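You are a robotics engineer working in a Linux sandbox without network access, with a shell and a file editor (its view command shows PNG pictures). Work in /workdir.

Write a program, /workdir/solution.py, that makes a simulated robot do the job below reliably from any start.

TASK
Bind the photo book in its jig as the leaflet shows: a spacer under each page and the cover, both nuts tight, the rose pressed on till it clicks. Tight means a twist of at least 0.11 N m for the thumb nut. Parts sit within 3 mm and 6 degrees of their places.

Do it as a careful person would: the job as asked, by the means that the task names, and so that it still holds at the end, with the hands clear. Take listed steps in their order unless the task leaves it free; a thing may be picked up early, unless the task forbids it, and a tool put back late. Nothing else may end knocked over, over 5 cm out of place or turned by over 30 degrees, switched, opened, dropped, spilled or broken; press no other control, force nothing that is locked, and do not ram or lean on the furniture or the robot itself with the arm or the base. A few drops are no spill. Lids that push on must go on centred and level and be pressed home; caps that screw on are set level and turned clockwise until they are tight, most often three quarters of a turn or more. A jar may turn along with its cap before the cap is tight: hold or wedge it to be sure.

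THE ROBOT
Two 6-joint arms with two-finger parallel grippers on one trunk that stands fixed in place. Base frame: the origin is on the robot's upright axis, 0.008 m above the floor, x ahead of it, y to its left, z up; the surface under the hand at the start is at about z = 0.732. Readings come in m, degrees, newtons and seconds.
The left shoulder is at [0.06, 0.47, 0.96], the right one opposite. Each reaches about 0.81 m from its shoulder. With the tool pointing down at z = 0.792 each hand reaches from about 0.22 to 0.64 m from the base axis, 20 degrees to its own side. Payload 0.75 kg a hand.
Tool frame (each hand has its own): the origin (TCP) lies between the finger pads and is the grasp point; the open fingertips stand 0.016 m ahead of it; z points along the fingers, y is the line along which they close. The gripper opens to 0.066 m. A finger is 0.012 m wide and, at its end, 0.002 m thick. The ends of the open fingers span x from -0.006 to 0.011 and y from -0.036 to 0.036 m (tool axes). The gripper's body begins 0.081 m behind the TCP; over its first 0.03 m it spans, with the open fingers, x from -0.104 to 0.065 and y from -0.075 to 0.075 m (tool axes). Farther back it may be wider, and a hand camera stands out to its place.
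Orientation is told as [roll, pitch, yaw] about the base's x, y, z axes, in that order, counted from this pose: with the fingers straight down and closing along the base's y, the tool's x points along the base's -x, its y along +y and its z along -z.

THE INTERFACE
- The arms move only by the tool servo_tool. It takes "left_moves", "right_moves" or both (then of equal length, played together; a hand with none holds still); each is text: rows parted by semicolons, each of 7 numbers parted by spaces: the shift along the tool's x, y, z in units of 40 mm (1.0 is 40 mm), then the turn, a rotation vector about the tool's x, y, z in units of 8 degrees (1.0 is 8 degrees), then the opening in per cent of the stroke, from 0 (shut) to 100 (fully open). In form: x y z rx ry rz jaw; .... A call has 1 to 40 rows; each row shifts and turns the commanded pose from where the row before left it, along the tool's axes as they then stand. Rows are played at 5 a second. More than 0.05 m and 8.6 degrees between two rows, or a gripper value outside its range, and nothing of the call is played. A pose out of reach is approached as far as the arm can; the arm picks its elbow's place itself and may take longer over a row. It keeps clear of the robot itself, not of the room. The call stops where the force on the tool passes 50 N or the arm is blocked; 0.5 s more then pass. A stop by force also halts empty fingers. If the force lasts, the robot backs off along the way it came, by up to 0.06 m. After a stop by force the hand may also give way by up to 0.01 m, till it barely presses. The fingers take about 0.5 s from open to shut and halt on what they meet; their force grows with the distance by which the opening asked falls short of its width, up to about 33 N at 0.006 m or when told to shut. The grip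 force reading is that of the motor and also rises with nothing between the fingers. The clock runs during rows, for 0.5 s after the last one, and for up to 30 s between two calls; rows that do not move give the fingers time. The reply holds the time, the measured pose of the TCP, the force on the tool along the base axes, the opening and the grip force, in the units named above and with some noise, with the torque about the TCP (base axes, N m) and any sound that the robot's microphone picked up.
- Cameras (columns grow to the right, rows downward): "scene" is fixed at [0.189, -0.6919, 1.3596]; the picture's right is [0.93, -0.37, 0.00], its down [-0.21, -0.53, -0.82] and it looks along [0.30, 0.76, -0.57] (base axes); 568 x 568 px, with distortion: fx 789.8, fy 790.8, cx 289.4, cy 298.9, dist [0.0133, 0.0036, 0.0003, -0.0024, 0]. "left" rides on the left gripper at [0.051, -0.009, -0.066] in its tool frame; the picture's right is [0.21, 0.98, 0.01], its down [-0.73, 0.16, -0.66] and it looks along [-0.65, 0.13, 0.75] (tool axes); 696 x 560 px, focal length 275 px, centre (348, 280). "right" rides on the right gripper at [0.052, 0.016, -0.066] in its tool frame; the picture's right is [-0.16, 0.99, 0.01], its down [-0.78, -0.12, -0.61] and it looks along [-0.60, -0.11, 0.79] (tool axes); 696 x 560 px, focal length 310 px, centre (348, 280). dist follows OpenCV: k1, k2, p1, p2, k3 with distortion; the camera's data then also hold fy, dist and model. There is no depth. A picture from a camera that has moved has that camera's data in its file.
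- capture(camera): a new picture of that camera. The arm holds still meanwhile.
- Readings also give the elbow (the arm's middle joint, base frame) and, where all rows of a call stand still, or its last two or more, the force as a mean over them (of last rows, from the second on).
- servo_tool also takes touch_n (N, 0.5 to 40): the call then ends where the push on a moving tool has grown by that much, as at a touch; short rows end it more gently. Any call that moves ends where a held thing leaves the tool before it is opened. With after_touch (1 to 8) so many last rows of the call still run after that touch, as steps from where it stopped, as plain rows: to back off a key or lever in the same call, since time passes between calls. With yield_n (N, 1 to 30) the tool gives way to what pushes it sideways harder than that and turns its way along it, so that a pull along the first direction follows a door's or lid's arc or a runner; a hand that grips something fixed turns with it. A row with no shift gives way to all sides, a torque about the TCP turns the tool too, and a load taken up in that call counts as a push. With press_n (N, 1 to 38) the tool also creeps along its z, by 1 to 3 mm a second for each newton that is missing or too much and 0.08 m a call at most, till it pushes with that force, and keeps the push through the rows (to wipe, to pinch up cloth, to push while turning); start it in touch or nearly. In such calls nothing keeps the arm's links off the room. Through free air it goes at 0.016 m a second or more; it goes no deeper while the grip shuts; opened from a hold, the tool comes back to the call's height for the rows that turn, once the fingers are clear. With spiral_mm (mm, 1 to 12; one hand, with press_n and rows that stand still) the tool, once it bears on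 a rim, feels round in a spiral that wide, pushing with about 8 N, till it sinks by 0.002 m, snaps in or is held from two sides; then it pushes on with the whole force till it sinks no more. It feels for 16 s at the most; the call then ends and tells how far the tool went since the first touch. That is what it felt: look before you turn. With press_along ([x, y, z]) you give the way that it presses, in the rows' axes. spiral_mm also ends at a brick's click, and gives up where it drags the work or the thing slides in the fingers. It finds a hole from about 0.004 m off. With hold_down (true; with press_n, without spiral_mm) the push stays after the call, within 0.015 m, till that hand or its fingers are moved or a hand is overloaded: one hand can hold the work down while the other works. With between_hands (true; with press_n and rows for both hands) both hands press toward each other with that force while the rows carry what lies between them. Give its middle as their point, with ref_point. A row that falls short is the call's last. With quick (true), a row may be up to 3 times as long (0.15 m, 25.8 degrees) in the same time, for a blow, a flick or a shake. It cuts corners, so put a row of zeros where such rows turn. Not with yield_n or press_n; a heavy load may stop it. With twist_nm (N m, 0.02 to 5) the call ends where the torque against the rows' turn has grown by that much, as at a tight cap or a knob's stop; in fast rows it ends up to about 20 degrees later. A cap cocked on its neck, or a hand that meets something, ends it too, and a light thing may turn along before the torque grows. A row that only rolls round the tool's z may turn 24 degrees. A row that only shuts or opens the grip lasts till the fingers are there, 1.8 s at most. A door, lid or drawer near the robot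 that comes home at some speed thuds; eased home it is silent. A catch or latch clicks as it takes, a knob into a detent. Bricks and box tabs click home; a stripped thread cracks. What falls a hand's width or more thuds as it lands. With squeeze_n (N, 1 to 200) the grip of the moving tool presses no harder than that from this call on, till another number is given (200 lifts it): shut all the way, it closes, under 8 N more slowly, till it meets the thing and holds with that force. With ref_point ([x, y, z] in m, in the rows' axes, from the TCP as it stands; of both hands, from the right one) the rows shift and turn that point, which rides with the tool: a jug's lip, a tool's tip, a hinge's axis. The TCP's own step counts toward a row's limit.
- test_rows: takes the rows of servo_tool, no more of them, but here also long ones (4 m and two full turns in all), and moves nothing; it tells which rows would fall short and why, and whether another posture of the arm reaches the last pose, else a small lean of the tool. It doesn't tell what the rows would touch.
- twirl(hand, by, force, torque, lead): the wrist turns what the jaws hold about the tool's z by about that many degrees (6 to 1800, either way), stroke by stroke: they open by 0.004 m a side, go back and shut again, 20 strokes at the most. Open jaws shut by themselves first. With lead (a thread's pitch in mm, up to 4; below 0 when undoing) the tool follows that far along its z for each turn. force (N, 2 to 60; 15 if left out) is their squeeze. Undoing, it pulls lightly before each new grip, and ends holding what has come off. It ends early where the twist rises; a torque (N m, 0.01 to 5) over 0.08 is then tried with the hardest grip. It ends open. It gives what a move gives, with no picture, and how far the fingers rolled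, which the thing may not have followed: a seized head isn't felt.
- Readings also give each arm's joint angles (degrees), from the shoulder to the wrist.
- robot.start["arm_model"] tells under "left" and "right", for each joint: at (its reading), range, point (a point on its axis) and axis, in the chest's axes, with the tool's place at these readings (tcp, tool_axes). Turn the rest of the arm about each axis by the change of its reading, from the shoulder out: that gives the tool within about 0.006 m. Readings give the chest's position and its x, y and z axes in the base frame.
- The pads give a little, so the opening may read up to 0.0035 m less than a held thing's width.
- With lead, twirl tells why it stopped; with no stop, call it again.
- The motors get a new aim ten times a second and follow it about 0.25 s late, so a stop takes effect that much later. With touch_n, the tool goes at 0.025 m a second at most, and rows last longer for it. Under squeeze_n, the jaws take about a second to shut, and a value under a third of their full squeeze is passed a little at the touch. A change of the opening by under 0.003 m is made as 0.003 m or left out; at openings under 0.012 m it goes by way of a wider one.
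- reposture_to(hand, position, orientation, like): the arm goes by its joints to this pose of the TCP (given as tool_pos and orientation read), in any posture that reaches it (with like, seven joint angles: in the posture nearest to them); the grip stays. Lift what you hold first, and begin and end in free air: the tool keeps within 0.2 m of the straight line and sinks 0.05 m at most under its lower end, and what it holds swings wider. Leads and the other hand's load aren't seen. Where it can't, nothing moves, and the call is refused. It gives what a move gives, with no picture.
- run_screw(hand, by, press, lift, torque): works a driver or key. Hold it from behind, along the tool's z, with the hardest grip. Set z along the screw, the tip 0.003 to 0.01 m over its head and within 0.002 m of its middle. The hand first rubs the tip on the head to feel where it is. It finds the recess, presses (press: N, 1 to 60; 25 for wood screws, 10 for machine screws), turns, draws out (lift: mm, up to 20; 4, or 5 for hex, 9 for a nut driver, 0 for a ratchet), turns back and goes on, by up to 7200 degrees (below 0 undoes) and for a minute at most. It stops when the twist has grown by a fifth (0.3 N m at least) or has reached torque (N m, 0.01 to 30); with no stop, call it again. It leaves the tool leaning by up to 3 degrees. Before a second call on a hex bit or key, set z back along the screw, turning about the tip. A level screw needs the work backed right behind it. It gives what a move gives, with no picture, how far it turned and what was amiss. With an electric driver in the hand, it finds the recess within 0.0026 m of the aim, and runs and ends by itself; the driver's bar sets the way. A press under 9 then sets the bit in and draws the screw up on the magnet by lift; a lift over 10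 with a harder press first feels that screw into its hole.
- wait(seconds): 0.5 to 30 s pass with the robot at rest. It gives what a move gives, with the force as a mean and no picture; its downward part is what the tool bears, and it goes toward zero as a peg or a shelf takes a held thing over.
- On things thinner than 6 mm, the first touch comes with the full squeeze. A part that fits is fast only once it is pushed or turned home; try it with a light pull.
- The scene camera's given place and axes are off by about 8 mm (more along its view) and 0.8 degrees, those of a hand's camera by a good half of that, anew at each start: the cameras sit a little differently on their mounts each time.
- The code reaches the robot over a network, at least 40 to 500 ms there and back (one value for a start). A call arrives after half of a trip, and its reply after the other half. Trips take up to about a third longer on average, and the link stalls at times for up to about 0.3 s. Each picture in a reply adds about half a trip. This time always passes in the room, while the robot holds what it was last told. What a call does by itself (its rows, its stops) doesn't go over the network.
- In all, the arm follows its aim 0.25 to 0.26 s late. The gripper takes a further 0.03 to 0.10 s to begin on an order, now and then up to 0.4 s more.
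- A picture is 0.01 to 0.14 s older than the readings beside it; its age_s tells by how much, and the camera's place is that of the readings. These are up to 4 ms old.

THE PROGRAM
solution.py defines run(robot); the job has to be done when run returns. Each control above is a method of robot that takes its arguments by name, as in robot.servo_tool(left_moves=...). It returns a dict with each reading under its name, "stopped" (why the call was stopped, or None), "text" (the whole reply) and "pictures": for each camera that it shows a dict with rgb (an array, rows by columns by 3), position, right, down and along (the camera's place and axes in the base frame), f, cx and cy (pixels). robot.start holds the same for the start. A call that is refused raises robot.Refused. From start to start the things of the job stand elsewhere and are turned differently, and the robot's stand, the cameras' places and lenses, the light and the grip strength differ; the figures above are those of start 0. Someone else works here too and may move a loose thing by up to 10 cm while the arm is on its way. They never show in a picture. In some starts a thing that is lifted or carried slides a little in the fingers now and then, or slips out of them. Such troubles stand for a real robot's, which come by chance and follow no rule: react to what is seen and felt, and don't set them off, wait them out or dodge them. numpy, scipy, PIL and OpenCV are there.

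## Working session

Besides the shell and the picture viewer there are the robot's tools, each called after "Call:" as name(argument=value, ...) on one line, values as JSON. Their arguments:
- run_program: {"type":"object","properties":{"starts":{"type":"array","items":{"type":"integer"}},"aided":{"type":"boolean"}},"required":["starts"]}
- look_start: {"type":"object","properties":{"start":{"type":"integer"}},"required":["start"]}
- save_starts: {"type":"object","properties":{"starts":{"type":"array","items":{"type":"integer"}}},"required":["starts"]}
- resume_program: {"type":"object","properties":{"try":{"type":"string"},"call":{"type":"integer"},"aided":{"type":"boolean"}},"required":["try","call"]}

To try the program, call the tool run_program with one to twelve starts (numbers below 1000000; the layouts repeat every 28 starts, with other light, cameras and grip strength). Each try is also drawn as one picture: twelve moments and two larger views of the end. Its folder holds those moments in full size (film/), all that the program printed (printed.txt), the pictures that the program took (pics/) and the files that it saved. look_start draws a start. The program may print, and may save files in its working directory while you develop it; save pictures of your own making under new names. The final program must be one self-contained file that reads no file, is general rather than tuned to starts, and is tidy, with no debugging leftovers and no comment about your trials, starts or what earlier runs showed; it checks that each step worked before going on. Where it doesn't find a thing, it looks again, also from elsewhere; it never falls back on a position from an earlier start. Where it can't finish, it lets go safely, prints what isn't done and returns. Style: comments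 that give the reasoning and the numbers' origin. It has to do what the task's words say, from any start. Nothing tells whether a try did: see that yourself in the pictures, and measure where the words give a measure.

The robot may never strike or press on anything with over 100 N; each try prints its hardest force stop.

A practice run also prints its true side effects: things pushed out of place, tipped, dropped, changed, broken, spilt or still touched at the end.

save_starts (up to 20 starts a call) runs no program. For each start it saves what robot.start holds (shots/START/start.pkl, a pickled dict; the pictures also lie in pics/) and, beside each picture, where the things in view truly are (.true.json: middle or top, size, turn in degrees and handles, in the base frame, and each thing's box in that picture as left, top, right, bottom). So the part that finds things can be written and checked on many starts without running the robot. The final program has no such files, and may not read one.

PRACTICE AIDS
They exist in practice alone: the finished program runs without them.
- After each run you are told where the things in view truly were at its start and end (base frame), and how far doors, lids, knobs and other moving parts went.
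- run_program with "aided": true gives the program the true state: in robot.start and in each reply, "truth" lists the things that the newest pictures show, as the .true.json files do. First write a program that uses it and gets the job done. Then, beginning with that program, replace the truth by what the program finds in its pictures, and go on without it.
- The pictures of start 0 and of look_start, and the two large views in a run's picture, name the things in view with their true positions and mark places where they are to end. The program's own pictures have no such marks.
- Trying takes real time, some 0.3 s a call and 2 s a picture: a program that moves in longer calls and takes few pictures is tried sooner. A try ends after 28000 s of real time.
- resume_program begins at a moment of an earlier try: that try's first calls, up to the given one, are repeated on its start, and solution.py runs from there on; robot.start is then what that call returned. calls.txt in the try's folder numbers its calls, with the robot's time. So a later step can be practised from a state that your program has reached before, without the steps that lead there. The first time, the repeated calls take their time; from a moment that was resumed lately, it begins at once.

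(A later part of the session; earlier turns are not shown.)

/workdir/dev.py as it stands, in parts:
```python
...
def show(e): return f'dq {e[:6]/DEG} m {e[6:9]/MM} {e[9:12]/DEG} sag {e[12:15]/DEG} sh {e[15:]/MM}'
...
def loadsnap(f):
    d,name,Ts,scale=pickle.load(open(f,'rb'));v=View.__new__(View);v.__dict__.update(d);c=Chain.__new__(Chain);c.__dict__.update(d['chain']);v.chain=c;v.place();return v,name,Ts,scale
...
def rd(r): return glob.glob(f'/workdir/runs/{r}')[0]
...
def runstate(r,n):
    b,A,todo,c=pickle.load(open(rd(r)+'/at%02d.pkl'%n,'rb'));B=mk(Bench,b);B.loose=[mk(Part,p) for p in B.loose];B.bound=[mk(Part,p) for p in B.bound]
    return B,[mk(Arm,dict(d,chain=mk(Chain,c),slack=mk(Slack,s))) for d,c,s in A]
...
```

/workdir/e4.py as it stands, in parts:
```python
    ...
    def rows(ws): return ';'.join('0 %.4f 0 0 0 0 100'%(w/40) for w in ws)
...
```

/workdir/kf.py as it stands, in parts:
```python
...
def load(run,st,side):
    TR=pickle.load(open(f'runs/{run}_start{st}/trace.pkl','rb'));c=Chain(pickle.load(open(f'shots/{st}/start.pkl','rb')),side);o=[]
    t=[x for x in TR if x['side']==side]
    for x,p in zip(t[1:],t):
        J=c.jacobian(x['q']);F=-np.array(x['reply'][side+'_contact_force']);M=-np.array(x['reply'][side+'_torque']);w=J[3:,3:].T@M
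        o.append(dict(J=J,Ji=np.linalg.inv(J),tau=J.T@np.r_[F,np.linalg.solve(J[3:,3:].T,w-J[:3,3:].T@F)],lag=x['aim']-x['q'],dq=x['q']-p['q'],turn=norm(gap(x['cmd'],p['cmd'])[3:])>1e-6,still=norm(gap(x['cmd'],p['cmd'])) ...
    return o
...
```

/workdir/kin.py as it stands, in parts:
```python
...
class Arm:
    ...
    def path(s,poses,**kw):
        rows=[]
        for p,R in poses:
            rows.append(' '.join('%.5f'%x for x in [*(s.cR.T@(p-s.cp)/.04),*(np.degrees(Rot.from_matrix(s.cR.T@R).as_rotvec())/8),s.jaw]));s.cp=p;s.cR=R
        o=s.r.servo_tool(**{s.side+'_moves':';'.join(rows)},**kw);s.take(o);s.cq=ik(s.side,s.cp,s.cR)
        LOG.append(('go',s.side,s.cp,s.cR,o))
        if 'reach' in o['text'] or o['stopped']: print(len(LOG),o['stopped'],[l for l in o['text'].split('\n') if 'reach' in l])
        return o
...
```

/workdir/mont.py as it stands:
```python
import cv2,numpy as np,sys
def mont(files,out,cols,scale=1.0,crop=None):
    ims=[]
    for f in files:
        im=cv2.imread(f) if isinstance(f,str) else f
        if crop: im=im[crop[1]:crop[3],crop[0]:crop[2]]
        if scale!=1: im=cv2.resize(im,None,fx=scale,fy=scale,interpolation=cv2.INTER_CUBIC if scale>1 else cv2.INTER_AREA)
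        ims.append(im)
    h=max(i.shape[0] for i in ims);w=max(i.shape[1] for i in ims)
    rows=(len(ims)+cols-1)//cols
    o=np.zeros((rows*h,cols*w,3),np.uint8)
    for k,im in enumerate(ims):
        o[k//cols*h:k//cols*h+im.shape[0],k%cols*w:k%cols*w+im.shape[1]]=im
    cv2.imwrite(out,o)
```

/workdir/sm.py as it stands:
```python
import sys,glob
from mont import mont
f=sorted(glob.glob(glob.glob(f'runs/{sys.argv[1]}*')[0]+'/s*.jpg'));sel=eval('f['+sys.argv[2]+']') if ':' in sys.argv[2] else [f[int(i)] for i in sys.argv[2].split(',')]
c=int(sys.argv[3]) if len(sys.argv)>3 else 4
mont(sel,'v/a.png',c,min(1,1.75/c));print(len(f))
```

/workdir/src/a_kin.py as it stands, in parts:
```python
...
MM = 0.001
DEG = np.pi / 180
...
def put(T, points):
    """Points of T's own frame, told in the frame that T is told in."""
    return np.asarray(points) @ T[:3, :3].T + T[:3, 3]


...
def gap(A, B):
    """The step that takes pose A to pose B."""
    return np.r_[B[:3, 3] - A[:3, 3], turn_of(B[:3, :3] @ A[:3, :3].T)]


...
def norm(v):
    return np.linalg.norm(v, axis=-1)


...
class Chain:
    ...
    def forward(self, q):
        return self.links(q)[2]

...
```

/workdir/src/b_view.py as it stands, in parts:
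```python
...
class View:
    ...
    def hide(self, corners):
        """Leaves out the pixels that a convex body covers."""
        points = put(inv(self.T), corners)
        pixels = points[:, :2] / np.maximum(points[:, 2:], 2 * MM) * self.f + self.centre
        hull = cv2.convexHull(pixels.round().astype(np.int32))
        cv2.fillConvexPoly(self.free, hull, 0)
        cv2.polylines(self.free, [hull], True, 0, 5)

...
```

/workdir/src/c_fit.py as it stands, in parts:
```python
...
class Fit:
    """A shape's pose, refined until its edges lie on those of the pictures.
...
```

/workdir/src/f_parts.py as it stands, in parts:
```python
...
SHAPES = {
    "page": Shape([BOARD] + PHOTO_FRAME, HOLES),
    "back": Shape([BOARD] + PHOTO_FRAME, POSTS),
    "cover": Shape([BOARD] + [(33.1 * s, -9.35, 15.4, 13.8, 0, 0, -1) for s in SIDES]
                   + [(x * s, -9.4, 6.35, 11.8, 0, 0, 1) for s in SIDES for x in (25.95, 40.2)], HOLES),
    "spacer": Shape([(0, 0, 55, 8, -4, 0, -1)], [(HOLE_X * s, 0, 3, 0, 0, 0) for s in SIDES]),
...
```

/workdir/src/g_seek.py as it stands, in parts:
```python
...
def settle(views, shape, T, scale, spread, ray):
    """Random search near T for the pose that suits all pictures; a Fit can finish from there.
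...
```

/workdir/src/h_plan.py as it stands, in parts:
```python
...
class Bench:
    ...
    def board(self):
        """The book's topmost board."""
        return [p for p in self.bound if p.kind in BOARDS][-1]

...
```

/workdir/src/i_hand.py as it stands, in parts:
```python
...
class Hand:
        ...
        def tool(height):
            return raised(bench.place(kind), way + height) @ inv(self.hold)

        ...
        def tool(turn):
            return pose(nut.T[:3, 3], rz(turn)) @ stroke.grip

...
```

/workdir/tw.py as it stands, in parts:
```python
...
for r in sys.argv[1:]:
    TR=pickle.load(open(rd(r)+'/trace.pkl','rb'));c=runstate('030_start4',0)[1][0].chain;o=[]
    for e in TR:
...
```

View /workdir/v/a.png

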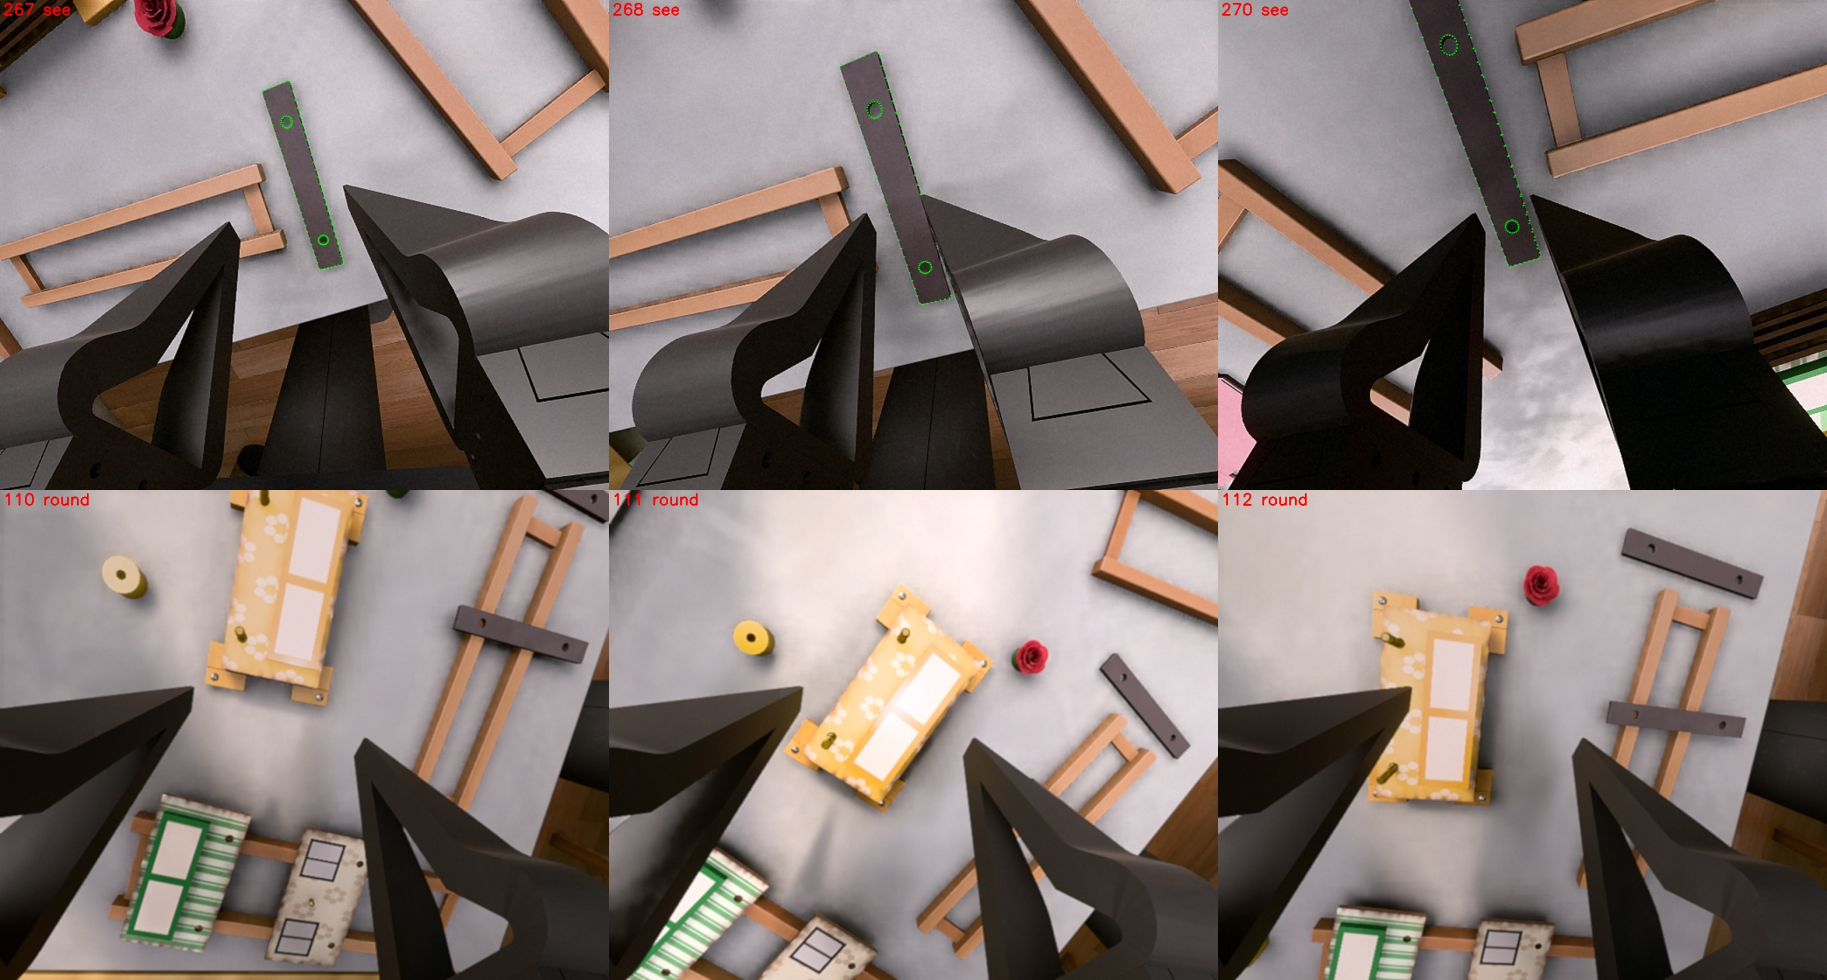

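```bash
cd /workdir && cat src/b_view.py | sed -n 75,170p; sed -n 60,181p src/a_kin.py
```

```text
    The pictures are first laid flat on the table by the readings, so that a mark looks the
    same from every side and lies within a few centimetres of its partner.
    """
    step = 0.7 * MM
    grid = level_grid(*BENCH, step, TABLE_GUESS + 0.015)
    sift, found = cv2.SIFT_create(900, contrastThreshold=0.02), []
    for view in views:
        pixels = view.pixels(grid)
        sight = view.T[:3, 3] - grid
        usable = view.sees(pixels) & (sight[..., 2] > 0.5 * norm(sight))
        flat = sample(cv2.cvtColor(view.rgb, cv2.COLOR_RGB2GRAY), pixels)
        marks = sift.detect(flat, cv2.erode(usable.astype(np.uint8), np.ones((11, 11))))
        marks = list({m.pt: m for m in marks if m.size < 16}.values())
        for mark in marks:
            mark.angle = 0
        marks, looks = sift.compute(flat, marks)
        found.append((grid[0, 0] + step * np.reshape([(m.pt[1], m.pt[0], 0) for m in marks], (-1, 3)), looks))
    which, pixels, places = [], [], []
    for i, (here, looks) in enumerate(found):
        for j, (there, others) in enumerate(found[:i]):
            if min(len(here), len(there)) < 10:
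                continue
            near = (norm(here[:, None] - there) < 0.07).astype(np.uint8)
            pairs = np.reshape([(m[0].queryIdx, m[0].trainIdx)
                                for m in cv2.BFMatcher().knnMatch(looks, others, 2, near)
                                if len(m) == 2 and m[0].distance < 0.7 * m[1].distance], (-1, 2))
            if len(pairs) < 10:
                continue
            agree = cv2.findHomography(here[pairs[:, 0], :2] / MM, there[pairs[:, 1], :2] / MM, cv2.RANSAC, 5)[1]
            if agree is None or agree.sum() < 10:
                continue
            for a, b in pairs[agree.ravel() > 0]:
                which.append((i, j))
                pixels.append((views[i].pixels(here[a]), views[j].pixels(there[b])))
                places.append((here[a] + there[b]) / 2)
    return np.array(which), np.array(pixels), np.array(places)


def calibrate(chains, views):
    """Bundle adjustment over both arms' errors. Returns the marks' places."""
    which, pixels, X = shared_points(views)
    if len(X) < 200:
        raise Trouble("the pictures share too few marks to calibrate the arms")
    n, size = len(views), len(chains[0].errors)
    shared = size * len(chains)
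    # Spreads: the task's figures for joints and mounts. Each picture may besides be a
    # little off by itself, being up to 0.14 s older than its readings.
    arm_spread = [1 * DEG] + [3 * DEG] * 5 + [8 * MM] * 3 + [0.4 * DEG] * 3 + [1 * DEG, 2 * DEG, 5 * DEG] + [3 * MM] * 3
    stiff = 1 / np.array(arm_spread * len(chains) + ([0.15 * MM] * 3 + [0.04 * DEG] * 3) * n) ** 2
    x = np.r_[np.concatenate([c.errors for c in chains]), np.zeros(6 * n)]
    focal = np.array([v.f for v in views])[which][..., None]
    rays = (pixels - np.array([v.centre for v in views])[which]) / focal
    for blur in (30, 20, 10, 6, 4, 2, 2, 1, 1, 0.5, 0.5, 0.3, 0.3, 0.3, 0.3, 0.3):
        cameras, D = [], np.c_[np.zeros((6 * n, shared)), np.eye(6 * n)]
        for i, view in enumerate(views):
            at = size * chains.index(view.chain)
            errors = x[at:at + size]
            T = view.chain.camera(view.q, errors)
            for k, e in enumerate(np.eye(size) * 1e-5):
                D[6 * i:6 * i + 6, at + k] = gap(T, view.chain.camera(view.q, errors + e)) / 1e-5
            cameras.append(nudged(T, x[shared + 6 * i:]))
        C = np.array(cameras)[which]
        d = X[:, None] - C[..., :3, 3]
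        Y = np.einsum("nki,nkij->nkj", d, C[..., :3, :3])
        depth = np.maximum(Y[..., 2:], 0.02)
        miss = (Y[..., :2] / depth - rays) * focal
        P = np.concatenate([np.broadcast_to(np.eye(2), (len(X), 2, 2, 2)), -(Y[..., :2] / depth)[..., None]], -1)
        error = norm(miss.reshape(-1, 4))
        weight = (1 / np.hypot(1, error / blur) / 0.3)[:, None, None]       # marks are good to 0.3 px
        JX = (P * (focal / depth * weight)[..., None]) @ C[..., :3, :3].swapaxes(-1, -2)
        JC = np.zeros((len(X), 4, 12))
        for k in (0, 1):
            JC[:, 2 * k:2 * k + 2, 6 * k:6 * k + 6] = np.concatenate([-JX[:, k], np.cross(JX[:, k], d[:, k, None])], -1)
        JX, r = JX.reshape(-1, 4, 3), (miss * weight).reshape(-1, 4, 1)
        # Each mark's place is eliminated on its own, which leaves a small dense system.
        solve_x = np.linalg.inv(JX.swapaxes(1, 2) @ JX + np.eye(3)) @ JX.swapaxes(1, 2)
        rest = np.eye(4) - JX @ solve_x
        columns = np.repeat((6 * which[..., None] + np.arange(6)).reshape(-1, 1, 12), 4, 1)
        A = sparse.csr_matrix(((rest @ JC).ravel(), columns.ravel(), np.arange(4 * len(X) + 1) * 12),
                              shape=(4 * len(X), 6 * n))
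        step = -np.linalg.solve(D.T @ (A.T @ A).toarray() @ D + np.diag(stiff),
                                D.T @ (A.T @ (rest @ r).ravel()) + stiff * x)
        X = X - (solve_x @ (r + JC @ (D @ step)[columns[:, 0], None]))[..., 0]
        x = x + step
    for k, chain in enumerate(chains):
        chain.errors = x[size * k:size * (k + 1)]
    for i, view in enumerate(views):
        view.place(x[shared + 6 * i:])
    if np.median(error) > 0.6:
        raise Trouble("the pictures do not agree with any calibration of the arms")
    return X[error < 0.5]




def put(T, points):
    """Points of T's own frame, told in the frame that T is told in."""
    return np.asarray(points) @ T[:3, :3].T + T[:3, 3]


def nudged(T, step):
    """T shifted by step[:3] and turned about its own origin by step[3:6]."""
    return pose(T[:3, 3] + step[:3], rot(step[3:6]) @ T[:3, :3])


def gap(A, B):
    """The step that takes pose A to pose B."""
    return np.r_[B[:3, 3] - A[:3, 3], turn_of(B[:3, :3] @ A[:3, :3].T)]


def raised(T, height):
    return pose(UP * height) @ T


def heading(T):
    return np.arctan2(T[1, 0], T[0, 0])


def lean(T):
    return np.arccos(np.clip(T[2, 2], -1, 1))


def levelled(T):
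    return pose(T[:3, 3], rz(heading(T)))


def wrap(angle):
    return (angle + np.pi) % (2 * np.pi) - np.pi


def norm(v):
    return np.linalg.norm(v, axis=-1)


# -------------------------------------------------------------------------- kinematics

class Chain:
    """One arm: waist, shoulder, elbow and a wrist whose three axes meet in a point."""

    KINK = np.arctan2(0.06, 0.30)       # the upper arm's bend, as arm_model's points show it
    FLANGE = ry(90 * DEG)

    def __init__(self, start, side):
        model = start["arm_model"][side]
        chest = pose(start["chest position"], np.array(start["chest axes"]).T)
        points = put(chest, model["point"])
        self.first = chest @ pose(model["tcp"], rot(turn_of(np.array(model["tool_axes"]).T)))
        self.shoulder = points[1]
        self.upper = norm(points[3] - points[1])
        self.fore = norm(points[5] - points[3])
        self.hand = norm(self.first[:3, 3] - points[5])
        self.given_mount = inv(self.first) @ given_pose(start["pictures"][side])
        # Six joint zero errors, the camera mount's error, the sag of shoulder, elbow and
        # wrist under the arm's own weight, and a shift of the whole arm.
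        self.errors = np.zeros(18)

    def links(self, q):
        """A point on each joint's axis, the axes, and the tool's pose."""
        waist = rz(q[0])
        elbow = self.shoulder + (waist @ ry(q[1] + self.KINK))[:, 2] * self.upper
        fore = waist @ ry(q[1] + q[2] - 90 * DEG) @ rx(q[3])
        wrist = elbow + fore[:, 0] * self.fore
        R = fore @ ry(q[4]) @ rx(q[5]) @ self.FLANGE
        points = np.array([self.shoulder, self.shoulder, elbow, wrist, wrist, wrist])
        axes = np.array([UP, waist[:, 1], waist[:, 1], fore[:, 0], fore[:, 1], R[:, 2]])
        return points, axes, pose(wrist + R[:, 2] * self.hand, R)

    def forward(self, q):
        return self.links(q)[2]

    def jacobian(self, q):
        points, axes, T = self.links(q)
        return np.c_[np.cross(axes, T[:3, 3] - points), axes].T

    def backward(self, T):
        """Joint angles (elbow up, wrist bent down) for a tool pose, or for an array of them.

        A pose beyond reach gives a stretched elbow, which is outside the ranges in use.
        """
        w = T[..., :3, 3] - T[..., :3, 2] * self.hand - self.shoulder
        c = np.clip((norm(w) ** 2 - self.upper ** 2 - self.fore ** 2) / (2 * self.upper * self.fore), -1, 1)
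        bend = np.arccos(c)
        q0 = np.arctan2(w[..., 1], w[..., 0])
        q1 = (np.arctan2(norm(w[..., :2]), w[..., 2]) - self.KINK
              - np.arctan2(self.fore * np.sin(bend), self.upper + self.fore * c))
        q2 = bend + self.KINK
        fore = Rotation.from_euler("ZY", np.stack([q0, q1 + q2 - 90 * DEG], -1).reshape(-1, 2))
        M = fore.inv().as_matrix().reshape(w.shape + (3,)) @ T[..., :3, :3] @ self.FLANGE.T
        return np.stack([q0, q1, q2, np.arctan2(M[..., 1, 0], -M[..., 2, 0]),
                         np.arccos(np.clip(M[..., 0, 0], -1, 1)), np.arctan2(M[..., 0, 1], M[..., 0, 2])], -1)

    def misreading(self, q, errors):
        """True joint angles less those read: zero errors, and sag by the hand's lever."""
        points, axes, T = self.links(q)
        arm = T[:3, 3] - T[:3, 2] * self.hand / 2 - points
        lever = arm[:, 0] * axes[:, 1] - arm[:, 1] * axes[:, 0]
        return errors[:6] + lever * errors[[12, 12, 13, 14, 14, 14]]

    def tool(self, q, errors=None):
        """Where the tool truly is when the joints read q."""
        errors = self.errors if errors is None else errors
        return pose(errors[15:]) @ self.forward(q + self.misreading(q, errors))

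    def mount(self, errors=None):
        return nudged(self.given_mount, (self.errors if errors is None else errors)[6:12])

    def camera(self, q, errors=None):
        return self.tool(q, errors) @ self.mount(errors)

    def reading(self, T, like=None):
        """What the joints read when the tool truly is at T. Many poses share the sag of posture like."""
        q = self.backward(pose(-self.errors[15:]) @ T)
        return q - self.misreading(q - self.errors[:6] if like is None else like, self.errors)
```

```bash
cd /workdir && grep -n 'spacer left cost 3.1' -A45 runs/033_start16/log.txt | cut -c1-110
```

```text
352:108 spacer left cost 3.1  [356.52  -4.93 752.05] tilt 30 u 3 t 980.7
353-108     book [-2.28 -0.7   0.23 -0.01 -0.   -0.86] q0.57
354-113   inspect [-0.08 -0.95 -0.05 -1.48 -0.27 -0.17] q0.72 seat [-0.11 -0.51  0.28 -1.48 -0.27 -0.61]
355-113       bow [-50.   86.6   0. ] 0.0
356-113     see spacer [ 0.05  0.33 -0.45  0.1  -0.05 -0.14] z9.41 q0.91
357-114     see spacer [-0.41 -0.05 -0.03  0.2  -0.35 -0.08] z9.38 q0.84
358-115       home 2 [0.63 0.48 0.33 0.61 0.54 0.17]
359-115       home 1 [ 0.67 -0.98 -0.3  -0.54  0.04 -0.02]
360-115     shut op 14.5 gf 32.8 F [0.7, -2.9, 3.9] M [0.26, 0.1, 0.17]
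361-115     hold [-0.18  0.24 -0.12 -0.2  -1.04 -0.06] q0.88 op14.5
362-116       bow [-60.   103.92   0.  ] 0.0
363-116     hold [-0.09  0.02 -0.13 -0.35 -0.3   0.3 ] q0.87 op14.6
364-117     book [ 1.64  1.07  0.03 -0.    0.   -0.94] q0.18
365-118       nohome [ 0.3  -0.16  2.64  0.23  0.49  0.03]
366-118       in [ 0.83  0.48 -0.27 -0.1   0.32 -0.09]
367-118       in [-0.6   0.5  -0.11  0.15  0.75  0.19]
368-118       in [-0.6   0.6  -0.11  0.15  0.75  0.19]
369-118       in [-0.6   0.61 -0.11  0.15  0.75  0.09]
370-118       in [-0.6   0.61 -0.11  0.16  0.68  0.04]
371-118     hold [-0.05 -0.12 -0.08  0.21  0.06  0.04] q0.87 op14.6
372-119     book [ 1.35  0.06  0.07 -0.01  0.   -1.29] q0.19
373-120     MISSED [ 0.45 -0.1 ]
374-120     hold [ 0.    0.01 -0.03 -0.   -0.18 -0.02] q0.86 op14.6
375-121     book [ 1.38  0.71  0.02 -0.    0.   -1.19] q0.21
376-122     hold [ 0.01  0.04 -0.13 -0.08  0.47  0.01] q0.88 op14.6
377-123     book [ 0.13 -1.31  0.3  -0.02 -0.01 -0.2 ] q0.73
378-123     posts [ 1.26 -0.12 -0.38] q0.79 0.62
379-123     hold [ 0.01 -0.03  0.13 -0.05 -0.    0.03] q0.91 op14.6
380-124     book [ 0.16 -0.2   0.03 -0.    0.   -1.25] q0.18
381-125       nohome [ 0.75 -0.26  2.52 -0.1   0.07  0.01]
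382-125       in [ 0.18  0.52  0.17 -0.13  0.11 -0.17]
383-125       in [-0.28  0.27  0.08 -0.05  0.27 -0.05]
384-125       in [-0.71  0.26 -0.21 -0.06  0.35 -0.01]
385-125       in [-0.71  0.26 -0.21 -0.06  0.35 -0.01]
386-125       in [-0.18  0.16 -0.12 -0.05  0.26  0.05]
387-125     hold [ 0.04  0.05  0.16 -0.08 -0.37 -0.03] q0.85 op14.6
388-126     book [ 0.26  1.35 -0.04  0.   -0.    0.02] q0.16
389-127     MISSED [-0.13  0.04]
390-127     hold [-0.05  0.01 -0.15 -0.04  0.21  0.06] q0.88 op14.6
391-128     book [-0.06 -0.92  0.04 -0.    0.   -1.18] q0.18
392-129       home 3 [-0.1  -0.1  -0.68 -0.02 -0.13 -0.14]
393-129       in [-0.99 -0.23 -0.57 -0.06  0.04 -0.07]
394-129       in [-1.09 -0.33 -0.57 -0.06  0.04 -0.07]
395-129       in [-0.9  -0.14 -0.56 -0.06  0.03  0.03]
396-129       in [-0.53 -0.19 -0.68 -0.16  0.01  0.12]
397-129       in [-0.25 -0.63 -0.5  -0.24 -0.16  0.11]
```

```bash
cd /workdir && python sm.py 033_start16 108,117,122,124,128,135 3
```

```text
285
```

View /workdir/v/a.png

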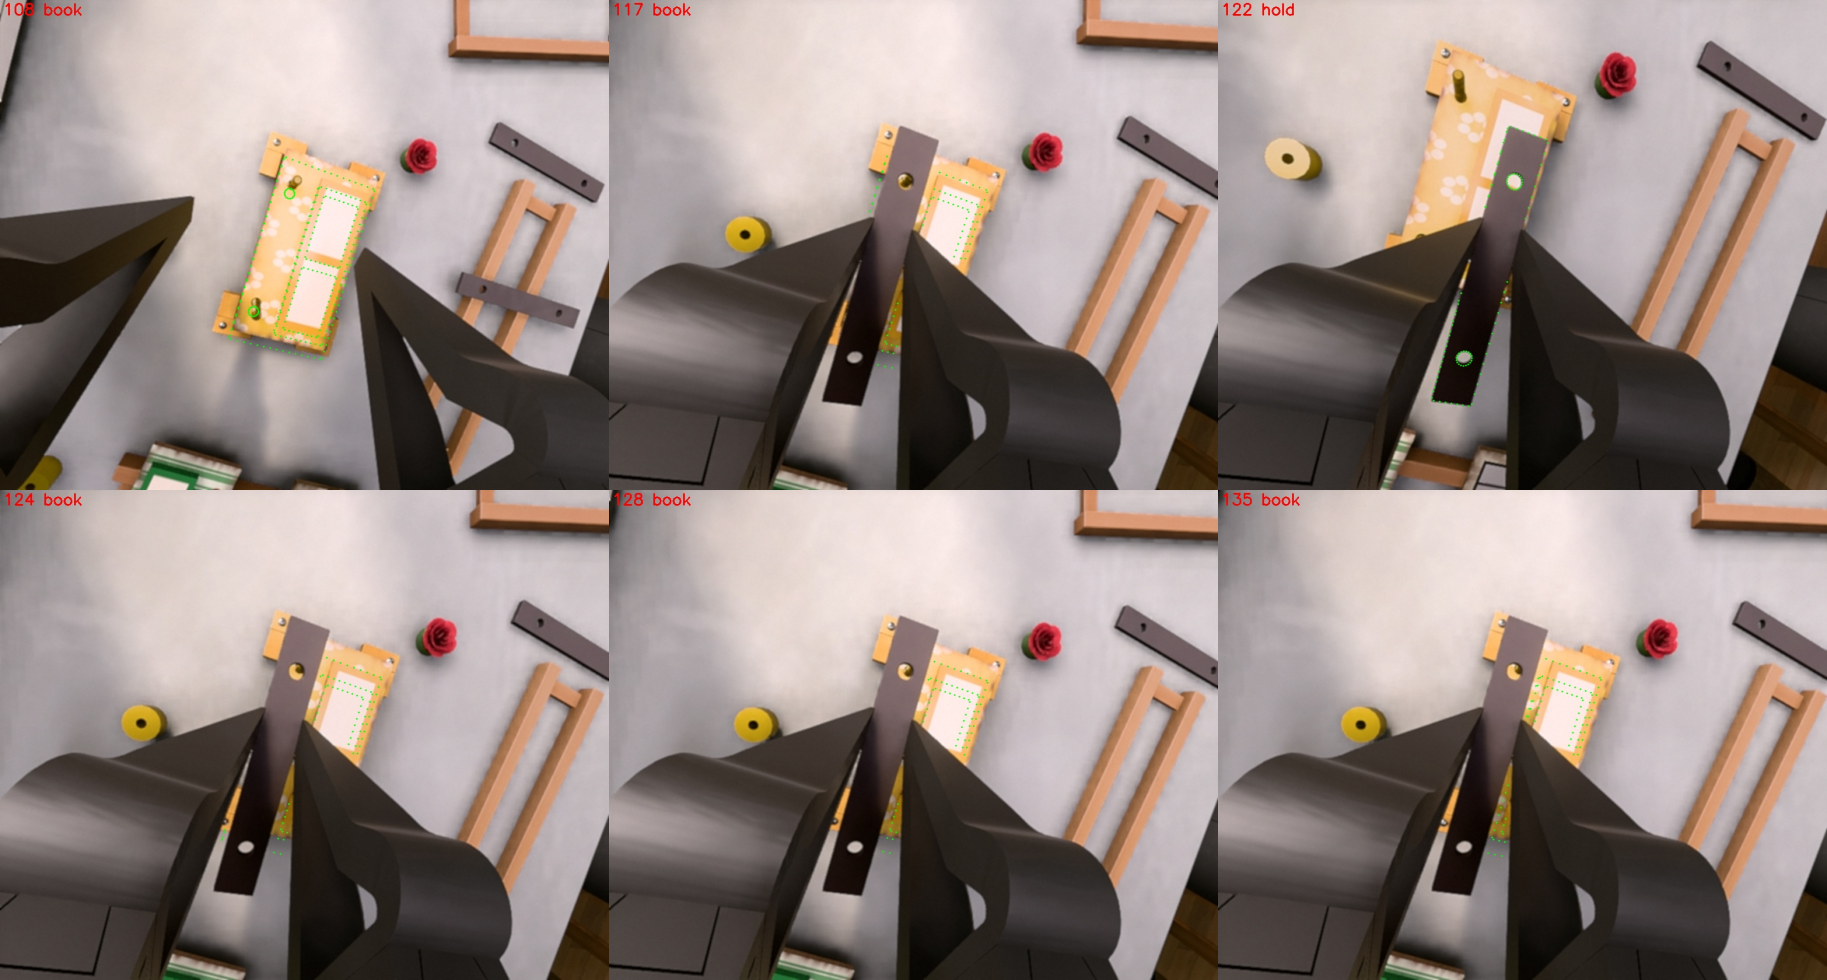

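```bash
cd /workdir && cat > t.py <<'E'
from dev import *
r='033_start16'
B,A=runstate(r,6);board=B.board;print(board.name,[show(a.chain.errors) for a in A],sep='\n')
tr=[t for t in pickle.load(open(rd(r)+'/trace.pkl','rb')) if t['side']=='left'];Q=np.array([t['q'] for t in tr])
last=None
for n in list(range(108,113))+list(range(116,160)):
    v,name,Ts,scale=loadsnap(f'runs/{r}/s{n:03d}.pkl')
    if last is not None and norm(v.q-last)<1e-4: continue
    last=v.q
    if name=='hold': v.hide(put(Ts[0],SHAPES['spacer'].rows[:,:3]*B.mm))
    g=settle([v],SHAPES['page'],board.T,scale,np.array([5*MM,4*MM,.5*MM,.1*DEG,.1*DEG,1*DEG]),np.zeros(3))
    f=Fit([v],SHAPES['page'],g,scale,[2*MM,2*MM,.4*MM,.1*DEG,.1*DEG,DEG,1e-4],(2.5,1.5,1,.7))
    k=norm(Q-v.q).argmin()
    print(n,name[:4],(v.q/DEG).round(1),(gap(board.T,f.T)/U)[[0,1,5]].round(1),'q%.2f'%f.quality,'dq0 %.1f'%((Q[k,0]-Q[k-1,0])/DEG),tr[k]['reply']['left_contact_force'])
E
python t.py
```

```text
yellow
['dq [-0.87  0.17 -0.06  5.22  1.1   1.24] m [ 2.69  3.76 -4.73] [-0.06  0.18  0.02] sag [-0.27 -1.07  2.06] sh [ 0.91 -1.6   5.48]', 'dq [-0.8   0.28 -0.46  4.51  3.89  1.13] m [ 6.16 -1.94 -8.16] [-0.32  0.36  0.02] sag [-0.65  0.6   0.4 ] sh [-0.91  1.6  -5.48]']
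108 book [ -35.6   61.3   37.8  -29.1   58.5 -125.4] [-1.9 -6.  -0.9] q0.83 dq0 -31.4 [-22.2, 14.7, 1.7]
109 roun [-35.4  56.5  44.1 -29.6  78.5 -83.3] [ 0.8 -1.7  0.1] q0.82 dq0 0.2 [19.1, -13.4, -5.0]
110 roun [ -31.1   44.9   66.4  -29.6   54.3 -111.4] [ 0.2 -1.3 -0.1] q0.79 dq0 4.2 [20.3, -12.4, -4.9]
111 roun [ -39.2   50.3   55.7  -17.6   48.4 -150. ] [-0.5 -0.9 -0.2] q0.80 dq0 -8.0 [-17.3, 14.4, 0.8]
112 roun [ -38.8   53.3   50.1  -27.2   60.2 -118.1] [-0.1 -1.1 -0.1] q0.86 dq0 0.4 [-19.2, 14.4, 0.9]
116 hold [ -36.    63.7   35.4  -28.2   58.7 -126.4] [-0.3 -5.7 -0.4] q0.48 dq0 0.1 [6.7, -3.7, 3.1]
118 hold [ -35.9   65.6   33.9  -28.3   59.9 -126.5] [-3.5 -5.4 -0.5] q0.41 dq0 0.0 [-0.8, 0.8, 0.6]
120 hold [ -35.8   65.1   34.2  -28.1   59.9 -126.7] [-2.6 -4.2 -0.8] q0.50 dq0 0.1 [28.0, -19.9, -6.6]
122 hold [ -35.4   50.9   61.1  -31.9   48.9 -119.3] [ 0.2 -1.6 -0.3] q0.72 dq0 0.5 [20.4, -15.0, -5.6]
123 hold [ -36.1   65.5   31.7  -27.8   61.3 -126.5] [ -2.5 -10.1  -1.3] q0.61 dq0 0.3 [-18.2, 12.2, 2.2]
125 hold [ -35.9   65.9   33.3  -28.4   59.7 -125.7] [-2.  -4.7 -1.4] q0.50 dq0 -0.0 [0.1, 0.2, -0.2]
127 hold [ -36.1   65.9   30.3  -27.9   62.  -126.8] [ -2.7 -11.2  -1.7] q0.62 dq0 -0.1 [-6.5, 2.7, 0.9]
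129 hold [ -36.    65.9   33.4  -28.3   59.3 -125.7] [-2.  -5.  -1.1] q0.49 dq0 -0.0 [6.9, -3.7, -0.6]
131 hold [ -36.1   66.2   30.8  -27.6   61.8 -126.6] [-2.7 -7.1 -1.5] q0.49 dq0 -0.0 [-17.1, 12.2, 0.9]
133 hold [ -35.5   51.5   59.4  -31.    49.6 -119.8] [ 0.5 -2.3 -0.2] q0.70 dq0 0.6 [21.6, -15.3, -5.5]
134 hold [ -36.2   66.    30.7  -27.3   61.5 -126.8] [ -2.  -10.7  -1.2] q0.61 dq0 0.2 [3.9, -2.3, 1.8]
136 hold [ -36.2   66.6   31.4  -27.3   60.9 -126.8] [-1.2 -5.5 -0.9] q0.38 dq0 0.0 [14.0, -10.2, -5.0]
138 hold [ -36.1   66.5   31.7  -27.7   61.3 -126.7] [-3.7 -7.2 -0.8] q0.43 dq0 0.0 [20.3, -14.0, -6.5]
140 hold [ -36.1   65.9   33.4  -28.1   59.4 -125.9] [-1.9 -5.  -1.1] q0.51 dq0 -0.1 [-0.1, -0.7, 0.8]
142 hold [ -36.2   66.2   30.6  -27.6   62.  -127. ] [ -2.7 -11.7  -1.4] q0.63 dq0 -0.1 [-24.3, 16.5, 1.6]
144 hold [ -35.5   51.6   59.   -31.1   50.  -119.7] [ 0.3 -2.6 -0.1] q0.58 dq0 0.8 [21.8, -13.9, -5.5]
145 hold [ -36.2   65.9   31.2  -27.1   61.5 -127.1] [ -2.2 -10.6  -0.9] q0.59 dq0 0.2 [-22.2, 16.3, 2.3]
147 hold [ -36.    66.8   31.1  -27.4   61.2 -126.9] [-1.6 -5.9 -1. ] q0.41 dq0 -0.0 [12.7, -7.0, -1.4]
149 hold [ -36.1   66.9   30.7  -27.2   61.8 -127. ] [-2.1 -5.3 -1.5] q0.41 dq0 0.0 [8.2, -6.3, -3.0]
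151 hold [ -36.1   66.3   32.5  -27.5   59.9 -126. ] [-1.5 -5.3 -1.2] q0.50 dq0 0.1 [22.1, -16.5, -4.2]
153 hold [ -36.2   66.2   32.   -27.2   61.  -126.6] [-3.1 -6.8 -1.2] q0.48 dq0 -0.1 [-3.3, 1.6, -5.3]
155 hold [ -35.5   51.1   60.1  -30.7   48.9 -119.6] [ 0.5 -2.2 -0.2] q0.72 dq0 0.8 [20.8, -14.1, -5.7]
156 hold [ -36.2   64.5   33.7  -27.5   59.5 -126.1] [-0.4 -7.7 -0.8] q0.46 dq0 0.2 [9.5, -6.6, 3.3]
158 hold [ -36.2   66.7   31.   -27.    61.  -126.8] [ -1.8 -17.2  -1.9] q0.50 dq0 -0.0 [-11.8, 7.9, -1.7]
```

```bash
cd /workdir && cat > t.py <<'E'
from dev import *
for d in sorted(glob.glob('runs/03[23]*')):
    r=d[5:]
    if not os.path.exists(d+'/at00.pkl'): continue
    B,A=runstate(r,0)
    for a in A:
        e=a.chain.errors;q=np.array([-36*a.sign,66,31,-27*a.sign,61,-126*a.sign])*DEG;q2=np.array([-36*a.sign,51,60,-31*a.sign,49,-120*a.sign])*DEG
        print(r[:3],r[9:],a.side[0],(e[:6]/DEG).round(1),(e[6:9]/MM).round(0),(e[12:15]/DEG).round(1),(e[17]/MM).round(0),(gap(a.chain.forward(q),a.chain.tool(q))/U).round(0))
E
python t.py
```

```text
032 10 r [-0.6  0.6  0.1  2.9 -0.7 -0.9] [-2.  3. -4.] [-0.2 -0.9  0.6] 3.0 [ 3.  2.  3.  2.  1. -1.]
032 10 l [-0.1  0.2  0.3  1.6  0.1  0.5] [ 5. -4. -8.] [ 0.  -0.3 -0.1] -3.0 [-1.  4. -9.  2. -1. -1.]
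032 13 r [ 0.6  0.2 -0.7  0.2 -0.4 -0.6] [ 5. -3. -9.] [ 0.2 -0.7  0.4] -1.0 [-2.  7.  2.  1. -1.  1.]
032 13 l [-0.3  0.   0.4  2.6  0.9 -3.6] [-5.  4. -1.] [-0.2  0.1  1.1] 1.0 [-2.  5. -5.  2.  1.  2.]
032 16 r [-0.9 -0.  -0.3  5.2  1.1  1.2] [ 3.  4. -5.] [-0.2 -0.3  1.8] 5.0 [-1.  2. 16.  4.  4. -2.]
032 16 l [-0.8 -0.1 -0.5  4.6  4.   1.1] [ 6. -2. -8.] [-0.1  0.4  0.5] -5.0 [-11.  10. -11.   5.  -1.  -4.]
032 3 r [ 0.6 -0.1  0.7 -2.5  0.   2.1] [ 2. -4.  7.] [-0.1 -0.2 -0.3] -1.0 [-3.  0. -7. -2.  0. -1.]
032 3 l [-0.7  0.2  0.2  1.6 -0.  -1.8] [ 3.  4. -0.] [-0.3 -0.   0.9] 1.0 [-4. -3. -2.  1.  0.  1.]
032 32 r [-0.6  0.1 -0.1  2.3 -0.1 -1.8] [-5.  1.  6.] [ 0.2 -0.1  0.9] -1.0 [ 3. -0.  1.  2.  0.  1.]
032 32 l [-0.1  0.3 -0.   0.7  0.1 -1.4] [-9. -2.  8.] [-0.  -0.2  1. ] 1.0 [-1.  2. -3.  1.  1.  1.]
032 33 r [-0.  -0.1  0.1 -0.5  2.  -3. ] [ 5.  5. -5.] [-0.1 -0.3 -1.6] -1.0 [-5. -5. -1. -1. -1.  3.]
032 33 l [ 0.6 -0.4  0.3 -2.4  1.  -4.6] [-5.  1.  3.] [ 0.1 -0.6  0.7] 1.0 [-1.  2.  7. -2.  5.  4.]
032 39 r [ 0.9 -0.5  0.5 -1.8 -2.7 -0.6] [-2. -2.  7.] [ 0.5 -0.7 -0.1] -3.0 [ 3.  7. -2. -0. -3.  0.]
032 39 l [ 0.2  1.  -1.   0.2  0.7  4.4] [ 2. -1. -1.] [-0.5  0.4 -0.9] 3.0 [ 2.  2. -0.  1. -2. -4.]
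032 43 r [ 0.2  0.1 -0.1 -0.9 -1.   2.7] [-8. -2.  2.] [ 0.  -0.4 -0.4] -2.0 [ 3.  2. -2.  0.  0. -2.]
032 43 l [-0.3  0.3 -0.1  0.7 -1.6  0.9] [-7.  5.  0.] [-0.1  0.3 -0.1] 2.0 [ 3. -3. -0. -0. -2. -0.]
032 45 r [-0.9 -0.4  0.   1.5  1.5 -0.2] [ 7.  2. -8.] [ 0.4  0.  -0.2] -0.0 [ 2. -7.  2.  1.  2. -0.]
032 45 l [-0.6 -0.4  0.1  0.2 -1.1 -3.5] [ 4. -0. -2.] [ 0.3 -0.4  0.5] 0.0 [-2. -5.  3. -1.  1.  3.]
032 6 r [-1.1 -0.4 -0.1  3.4  1.3 -0.7] [ 1.  2. -5.] [0.1 0.2 0.2] 2.0 [ 1. -5.  9.  2.  2. -0.]
032 6 l [-0.1 -0.2 -0.5 -0.4  0.6 -3.9] [ 11.  -4. -10.] [ 0.  -0.  -0.3] -2.0 [-2.  0.  4. -1.  2.  3.]
032 9 r [ 0.9 -0.1  0.4 -2.8  1.3  1.9] [ 1.  1. -2.] [-0.  -0.5  0.2] -0.0 [-8. -2. -6. -3.  0.  0.]
032 9 l [ 0.3 -0.   0.1 -1.9  1.2 -0.5] [ 2. -2. -7.] [ 0.2  0.3 -1.1] 0.0 [-4.  1. -0. -1.  3.  0.]
033 1 r [-0.5 -0.2  0.5  0.2  0.1  3. ] [ 1.  2. -4.] [-0.3  0.4  1.2] 1.0 [ 3. -8.  1.  0.  2. -3.]
033 1 l [ 0.4 -0.2  0.4 -3.4 -2.2  1.8] [-2. -4. -1.] [ 0.1 -0.4  0.4] -1.0 [ 5. -4.  7. -4. -1.  0.]
033 10 r [-0.6  0.7 -0.   2.9 -0.7 -0.9] [-2.  3. -3.] [-0.3 -0.4  1.5] 3.0 [ 3.  1.  4.  2.  1. -1.]
033 10 l [-0.1  0.1  0.3  1.6  0.1  0.6] [ 5. -4. -8.] [ 0.2 -0.5 -0.2] -3.0 [-0.  4. -9.  2. -1. -1.]
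033 13 r [ 0.6  0.  -0.7  0.2 -0.5 -0.6] [ 5. -3. -9.] [ 0.2 -0.5  0.6] -1.0 [-2.  7.  3.  1. -1.  1.]
033 13 l [-0.3 -0.1  0.4  2.6  0.9 -3.6] [-4.  3. -1.] [-0.1  0.1  0.4] 1.0 [-2.  6. -4.  2.  1.  2.]
033 16 r [-0.9  0.2 -0.1  5.2  1.1  1.2] [ 3.  4. -5.] [-0.3 -1.1  2.1] 5.0 [-2.  2. 15.  4.  4. -2.]
033 16 l [-0.8  0.3 -0.5  4.5  3.9  1.1] [ 6. -2. -8.] [-0.6  0.6  0.4] -5.0 [-11.  10. -12.   5.  -1.  -4.]
033 28 r [-0.6 -0.2 -0.3 -0.3  2.  -1.1] [-2.  0.  3.] [-0.2  0.6  1.8] -2.0 [ 0. -9. -1. -1.  0.  1.]
033 28 l [ 0.4 -0.3 -0.  -2.9 -1.7 -2.7] [-6. -2.  6.] [0.  0.2 1.4] 2.0 [ 4. -5. 11. -3.  2.  4.]
033 30 r [ 0.   0.1 -0.   0.5 -0.4  1. ] [ 3. -3. -5.] [-0.   0.1 -0.3] -0.0 [-0.  0. -0.  1.  1. -1.]
033 30 l [ 0.7  0.1  0.2 -2.   0.5 -1.1] [-3. -1. -0.] [-0.1 -0.5  1.2] 0.0 [ 2.  4.  2. -1.  2.  2.]
033 36 r [ 0.5  0.4  0.1 -2.3 -0.7  0.8] [1. 3. 0.] [-0.   0.3  0.8] 0.0 [ 0.  0. -7. -2. -1. -0.]
033 36 l [-0.6  0.5 -0.   1.1 -1.7  3.5] [ 1. -0. -6.] [-0.2  0.4  0.3] -0.0 [ 1. -5. -5.  1. -3. -3.]
033 38 r [-0.6  0.8 -0.3  3.  -0.7 -0.8] [-3. -1. -3.] [-0.3  0.2  1. ] 3.0 [ 3.  1.  3.  2.  1. -1.]
033 38 l [-0.2  0.4 -0.1  1.6  0.2  0.1] [-0.  4. -4.] [-0.1  0.3 -1. ] -3.0 [ -1.   4. -10.   2.  -1.  -0.]
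033 40 r [-0.8 -0.1  0.2  2.5 -0.2  1.2] [-7. -0.  1.] [ 0.1 -0.4 -0.8] 1.0 [ 4. -2.  4.  2.  2. -2.]
033 40 l [-0.3  0.1 -0.2  0.6 -0.8 -0.8] [-1. -1.  5.] [ 0.   0.5 -0.3] -1.0 [ 1. -1. -2. -0. -1.  1.]
033 41 r [ 0.6  0.4 -0.9  0.2 -0.5 -0.7] [ 5.  5. -5.] [-0.3  0.1  0.7] -1.0 [-2.  7.  3.  1. -1.  1.]
033 41 l [-0.3  0.1  0.4  2.6  0.9 -3.9] [-2. -3.  4.] [-0.3  0.1 -0.1] 1.0 [-2.  6. -5.  2.  1.  2.]
033 43 r [ 0.2 -0.   0.1 -0.8 -1.   2.7] [-8. -2.  2.] [ 0.3 -0.6 -0.7] -2.0 [ 3.  2. -2.  0.  0. -2.]
033 43 l [-0.3  0.2  0.1  0.7 -1.6  0.9] [-7.  5.  0.] [-0.1  0.   0.3] 2.0 [ 3. -3.  1. -0. -2. -0.]
033 60 r [-0.7 -0.1 -0.2  2.3 -0.1 -1.7] [-10.  -4.  11.] [ 0.5  0.  -1.8] -1.0 [ 3. -0.  2.  2.  0.  0.]
033 60 l [-0.   0.4 -0.1  0.7  0.1 -0.4] [-7.  1.  6.] [-0.5 -0.   0.8] 1.0 [ 0.  2. -1.  1. -0.  0.]
```

```bash
cd /workdir && cat > t.py <<'E'
from dev import *
r='033_start16'
tr=[t for t in pickle.load(open(rd(r)+'/trace.pkl','rb')) if t['side']=='left'];Q=np.array([t['q'] for t in tr])
for n in (108,109,110,122,123,127,142):
    v,name,Ts,scale=loadsnap(f'runs/{r}/s{n:03d}.pkl')
    k=norm(Q-v.q).argmin();R=tr[k]['reply']
    print(n,(v.q/DEG).round(1),R['left_joint angles'],R['left_elbow'],R['left_torque'],((tr[k]['aim']-v.q)/DEG).round(1))
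E
python t.py; tail -5 runs/033_start16/printed.txt | cut -c1-300; ls runs/033_start16/film
```

```text
108 [ -35.6   61.3   37.8  -29.1   58.5 -125.4] [35.6, 61.4, 0.0, 37.5, 29.1, 58.5, 125.3] [0.297, 0.2998, 1.051] [0.11, -0.03, -0.03] [-0.2 -0.2  0.1 -0.1 -0.4 -0.1]
109 [-35.4  56.5  44.1 -29.6  78.5 -83.3] [35.4, 56.7, 0.0, 43.9, 29.6, 78.6, 83.3] [0.2909, 0.306, 1.075] [0.05, -0.02, 0.0] [-0.2 -2.3  1.4 -0.1 -0.7  0.4]
110 [ -31.1   44.9   66.4  -29.6   54.3 -111.4] [31.1, 45.0, 0.0, 66.3, 29.7, 54.3, 111.3] [0.278, 0.339, 1.13] [-0.03, 0.26, -0.1] [ 0.2 -1.8  0.8  0.1 -0.7 -0.1]
122 [ -35.4   50.9   61.1  -31.9   48.9 -119.3] [35.4, 50.9, 0.0, 61.0, 32.0, 48.8, 119.2] [0.2801, 0.3129, 1.103] [0.2, 0.16, -0.17] [ 0.1 -1.8  0.7 -0.2 -0.7  0.2]
123 [ -36.1   65.5   31.7  -27.8   61.3 -126.5] [36.1, 65.7, 0.0, 31.4, 27.8, 61.3, 126.4] [0.3009, 0.295, 1.0289] [0.11, -0.1, -0.02] [ 0.1 -0.8  1.8 -0.5 -1.6  0.7]
127 [ -36.1   65.9   30.3  -27.9   62.  -126.8] [36.1, 66.1, 0.0, 30.1, 27.9, 62.0, 126.8] [0.3011, 0.2939, 1.0271] [0.02, -0.16, 0.07] [ 0.1 -1.4  2.1 -0.2 -1.3  0.6]
142 [ -36.2   66.2   30.6  -27.6   62.  -127. ] [36.2, 66.3, 0.0, 30.4, 27.6, 61.9, 126.9] [0.3011, 0.2941, 1.026] [-0.2, -0.14, 0.12] [ 0.2 -0.5  0.8 -0.2 -0.4  0.2]
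Looking again, since the fingers did not get down beside the part.
Looking again, since the fingers did not get down beside the part.
Looking again, since the fingers did not close on the part.
Looking again, since the fingers did not get down beside the part.
Not done: spacer, cover, nut, nut, rose (7 tries at it failed).
00_0s.png
01_61s.png
02_151s.png
03_213s.png
04_332s.png
05_515s.png
06_803s.png
07_1046s.png
08_1286s.png
09_1509s.png
10_1864s.png
11_2246s.png
```

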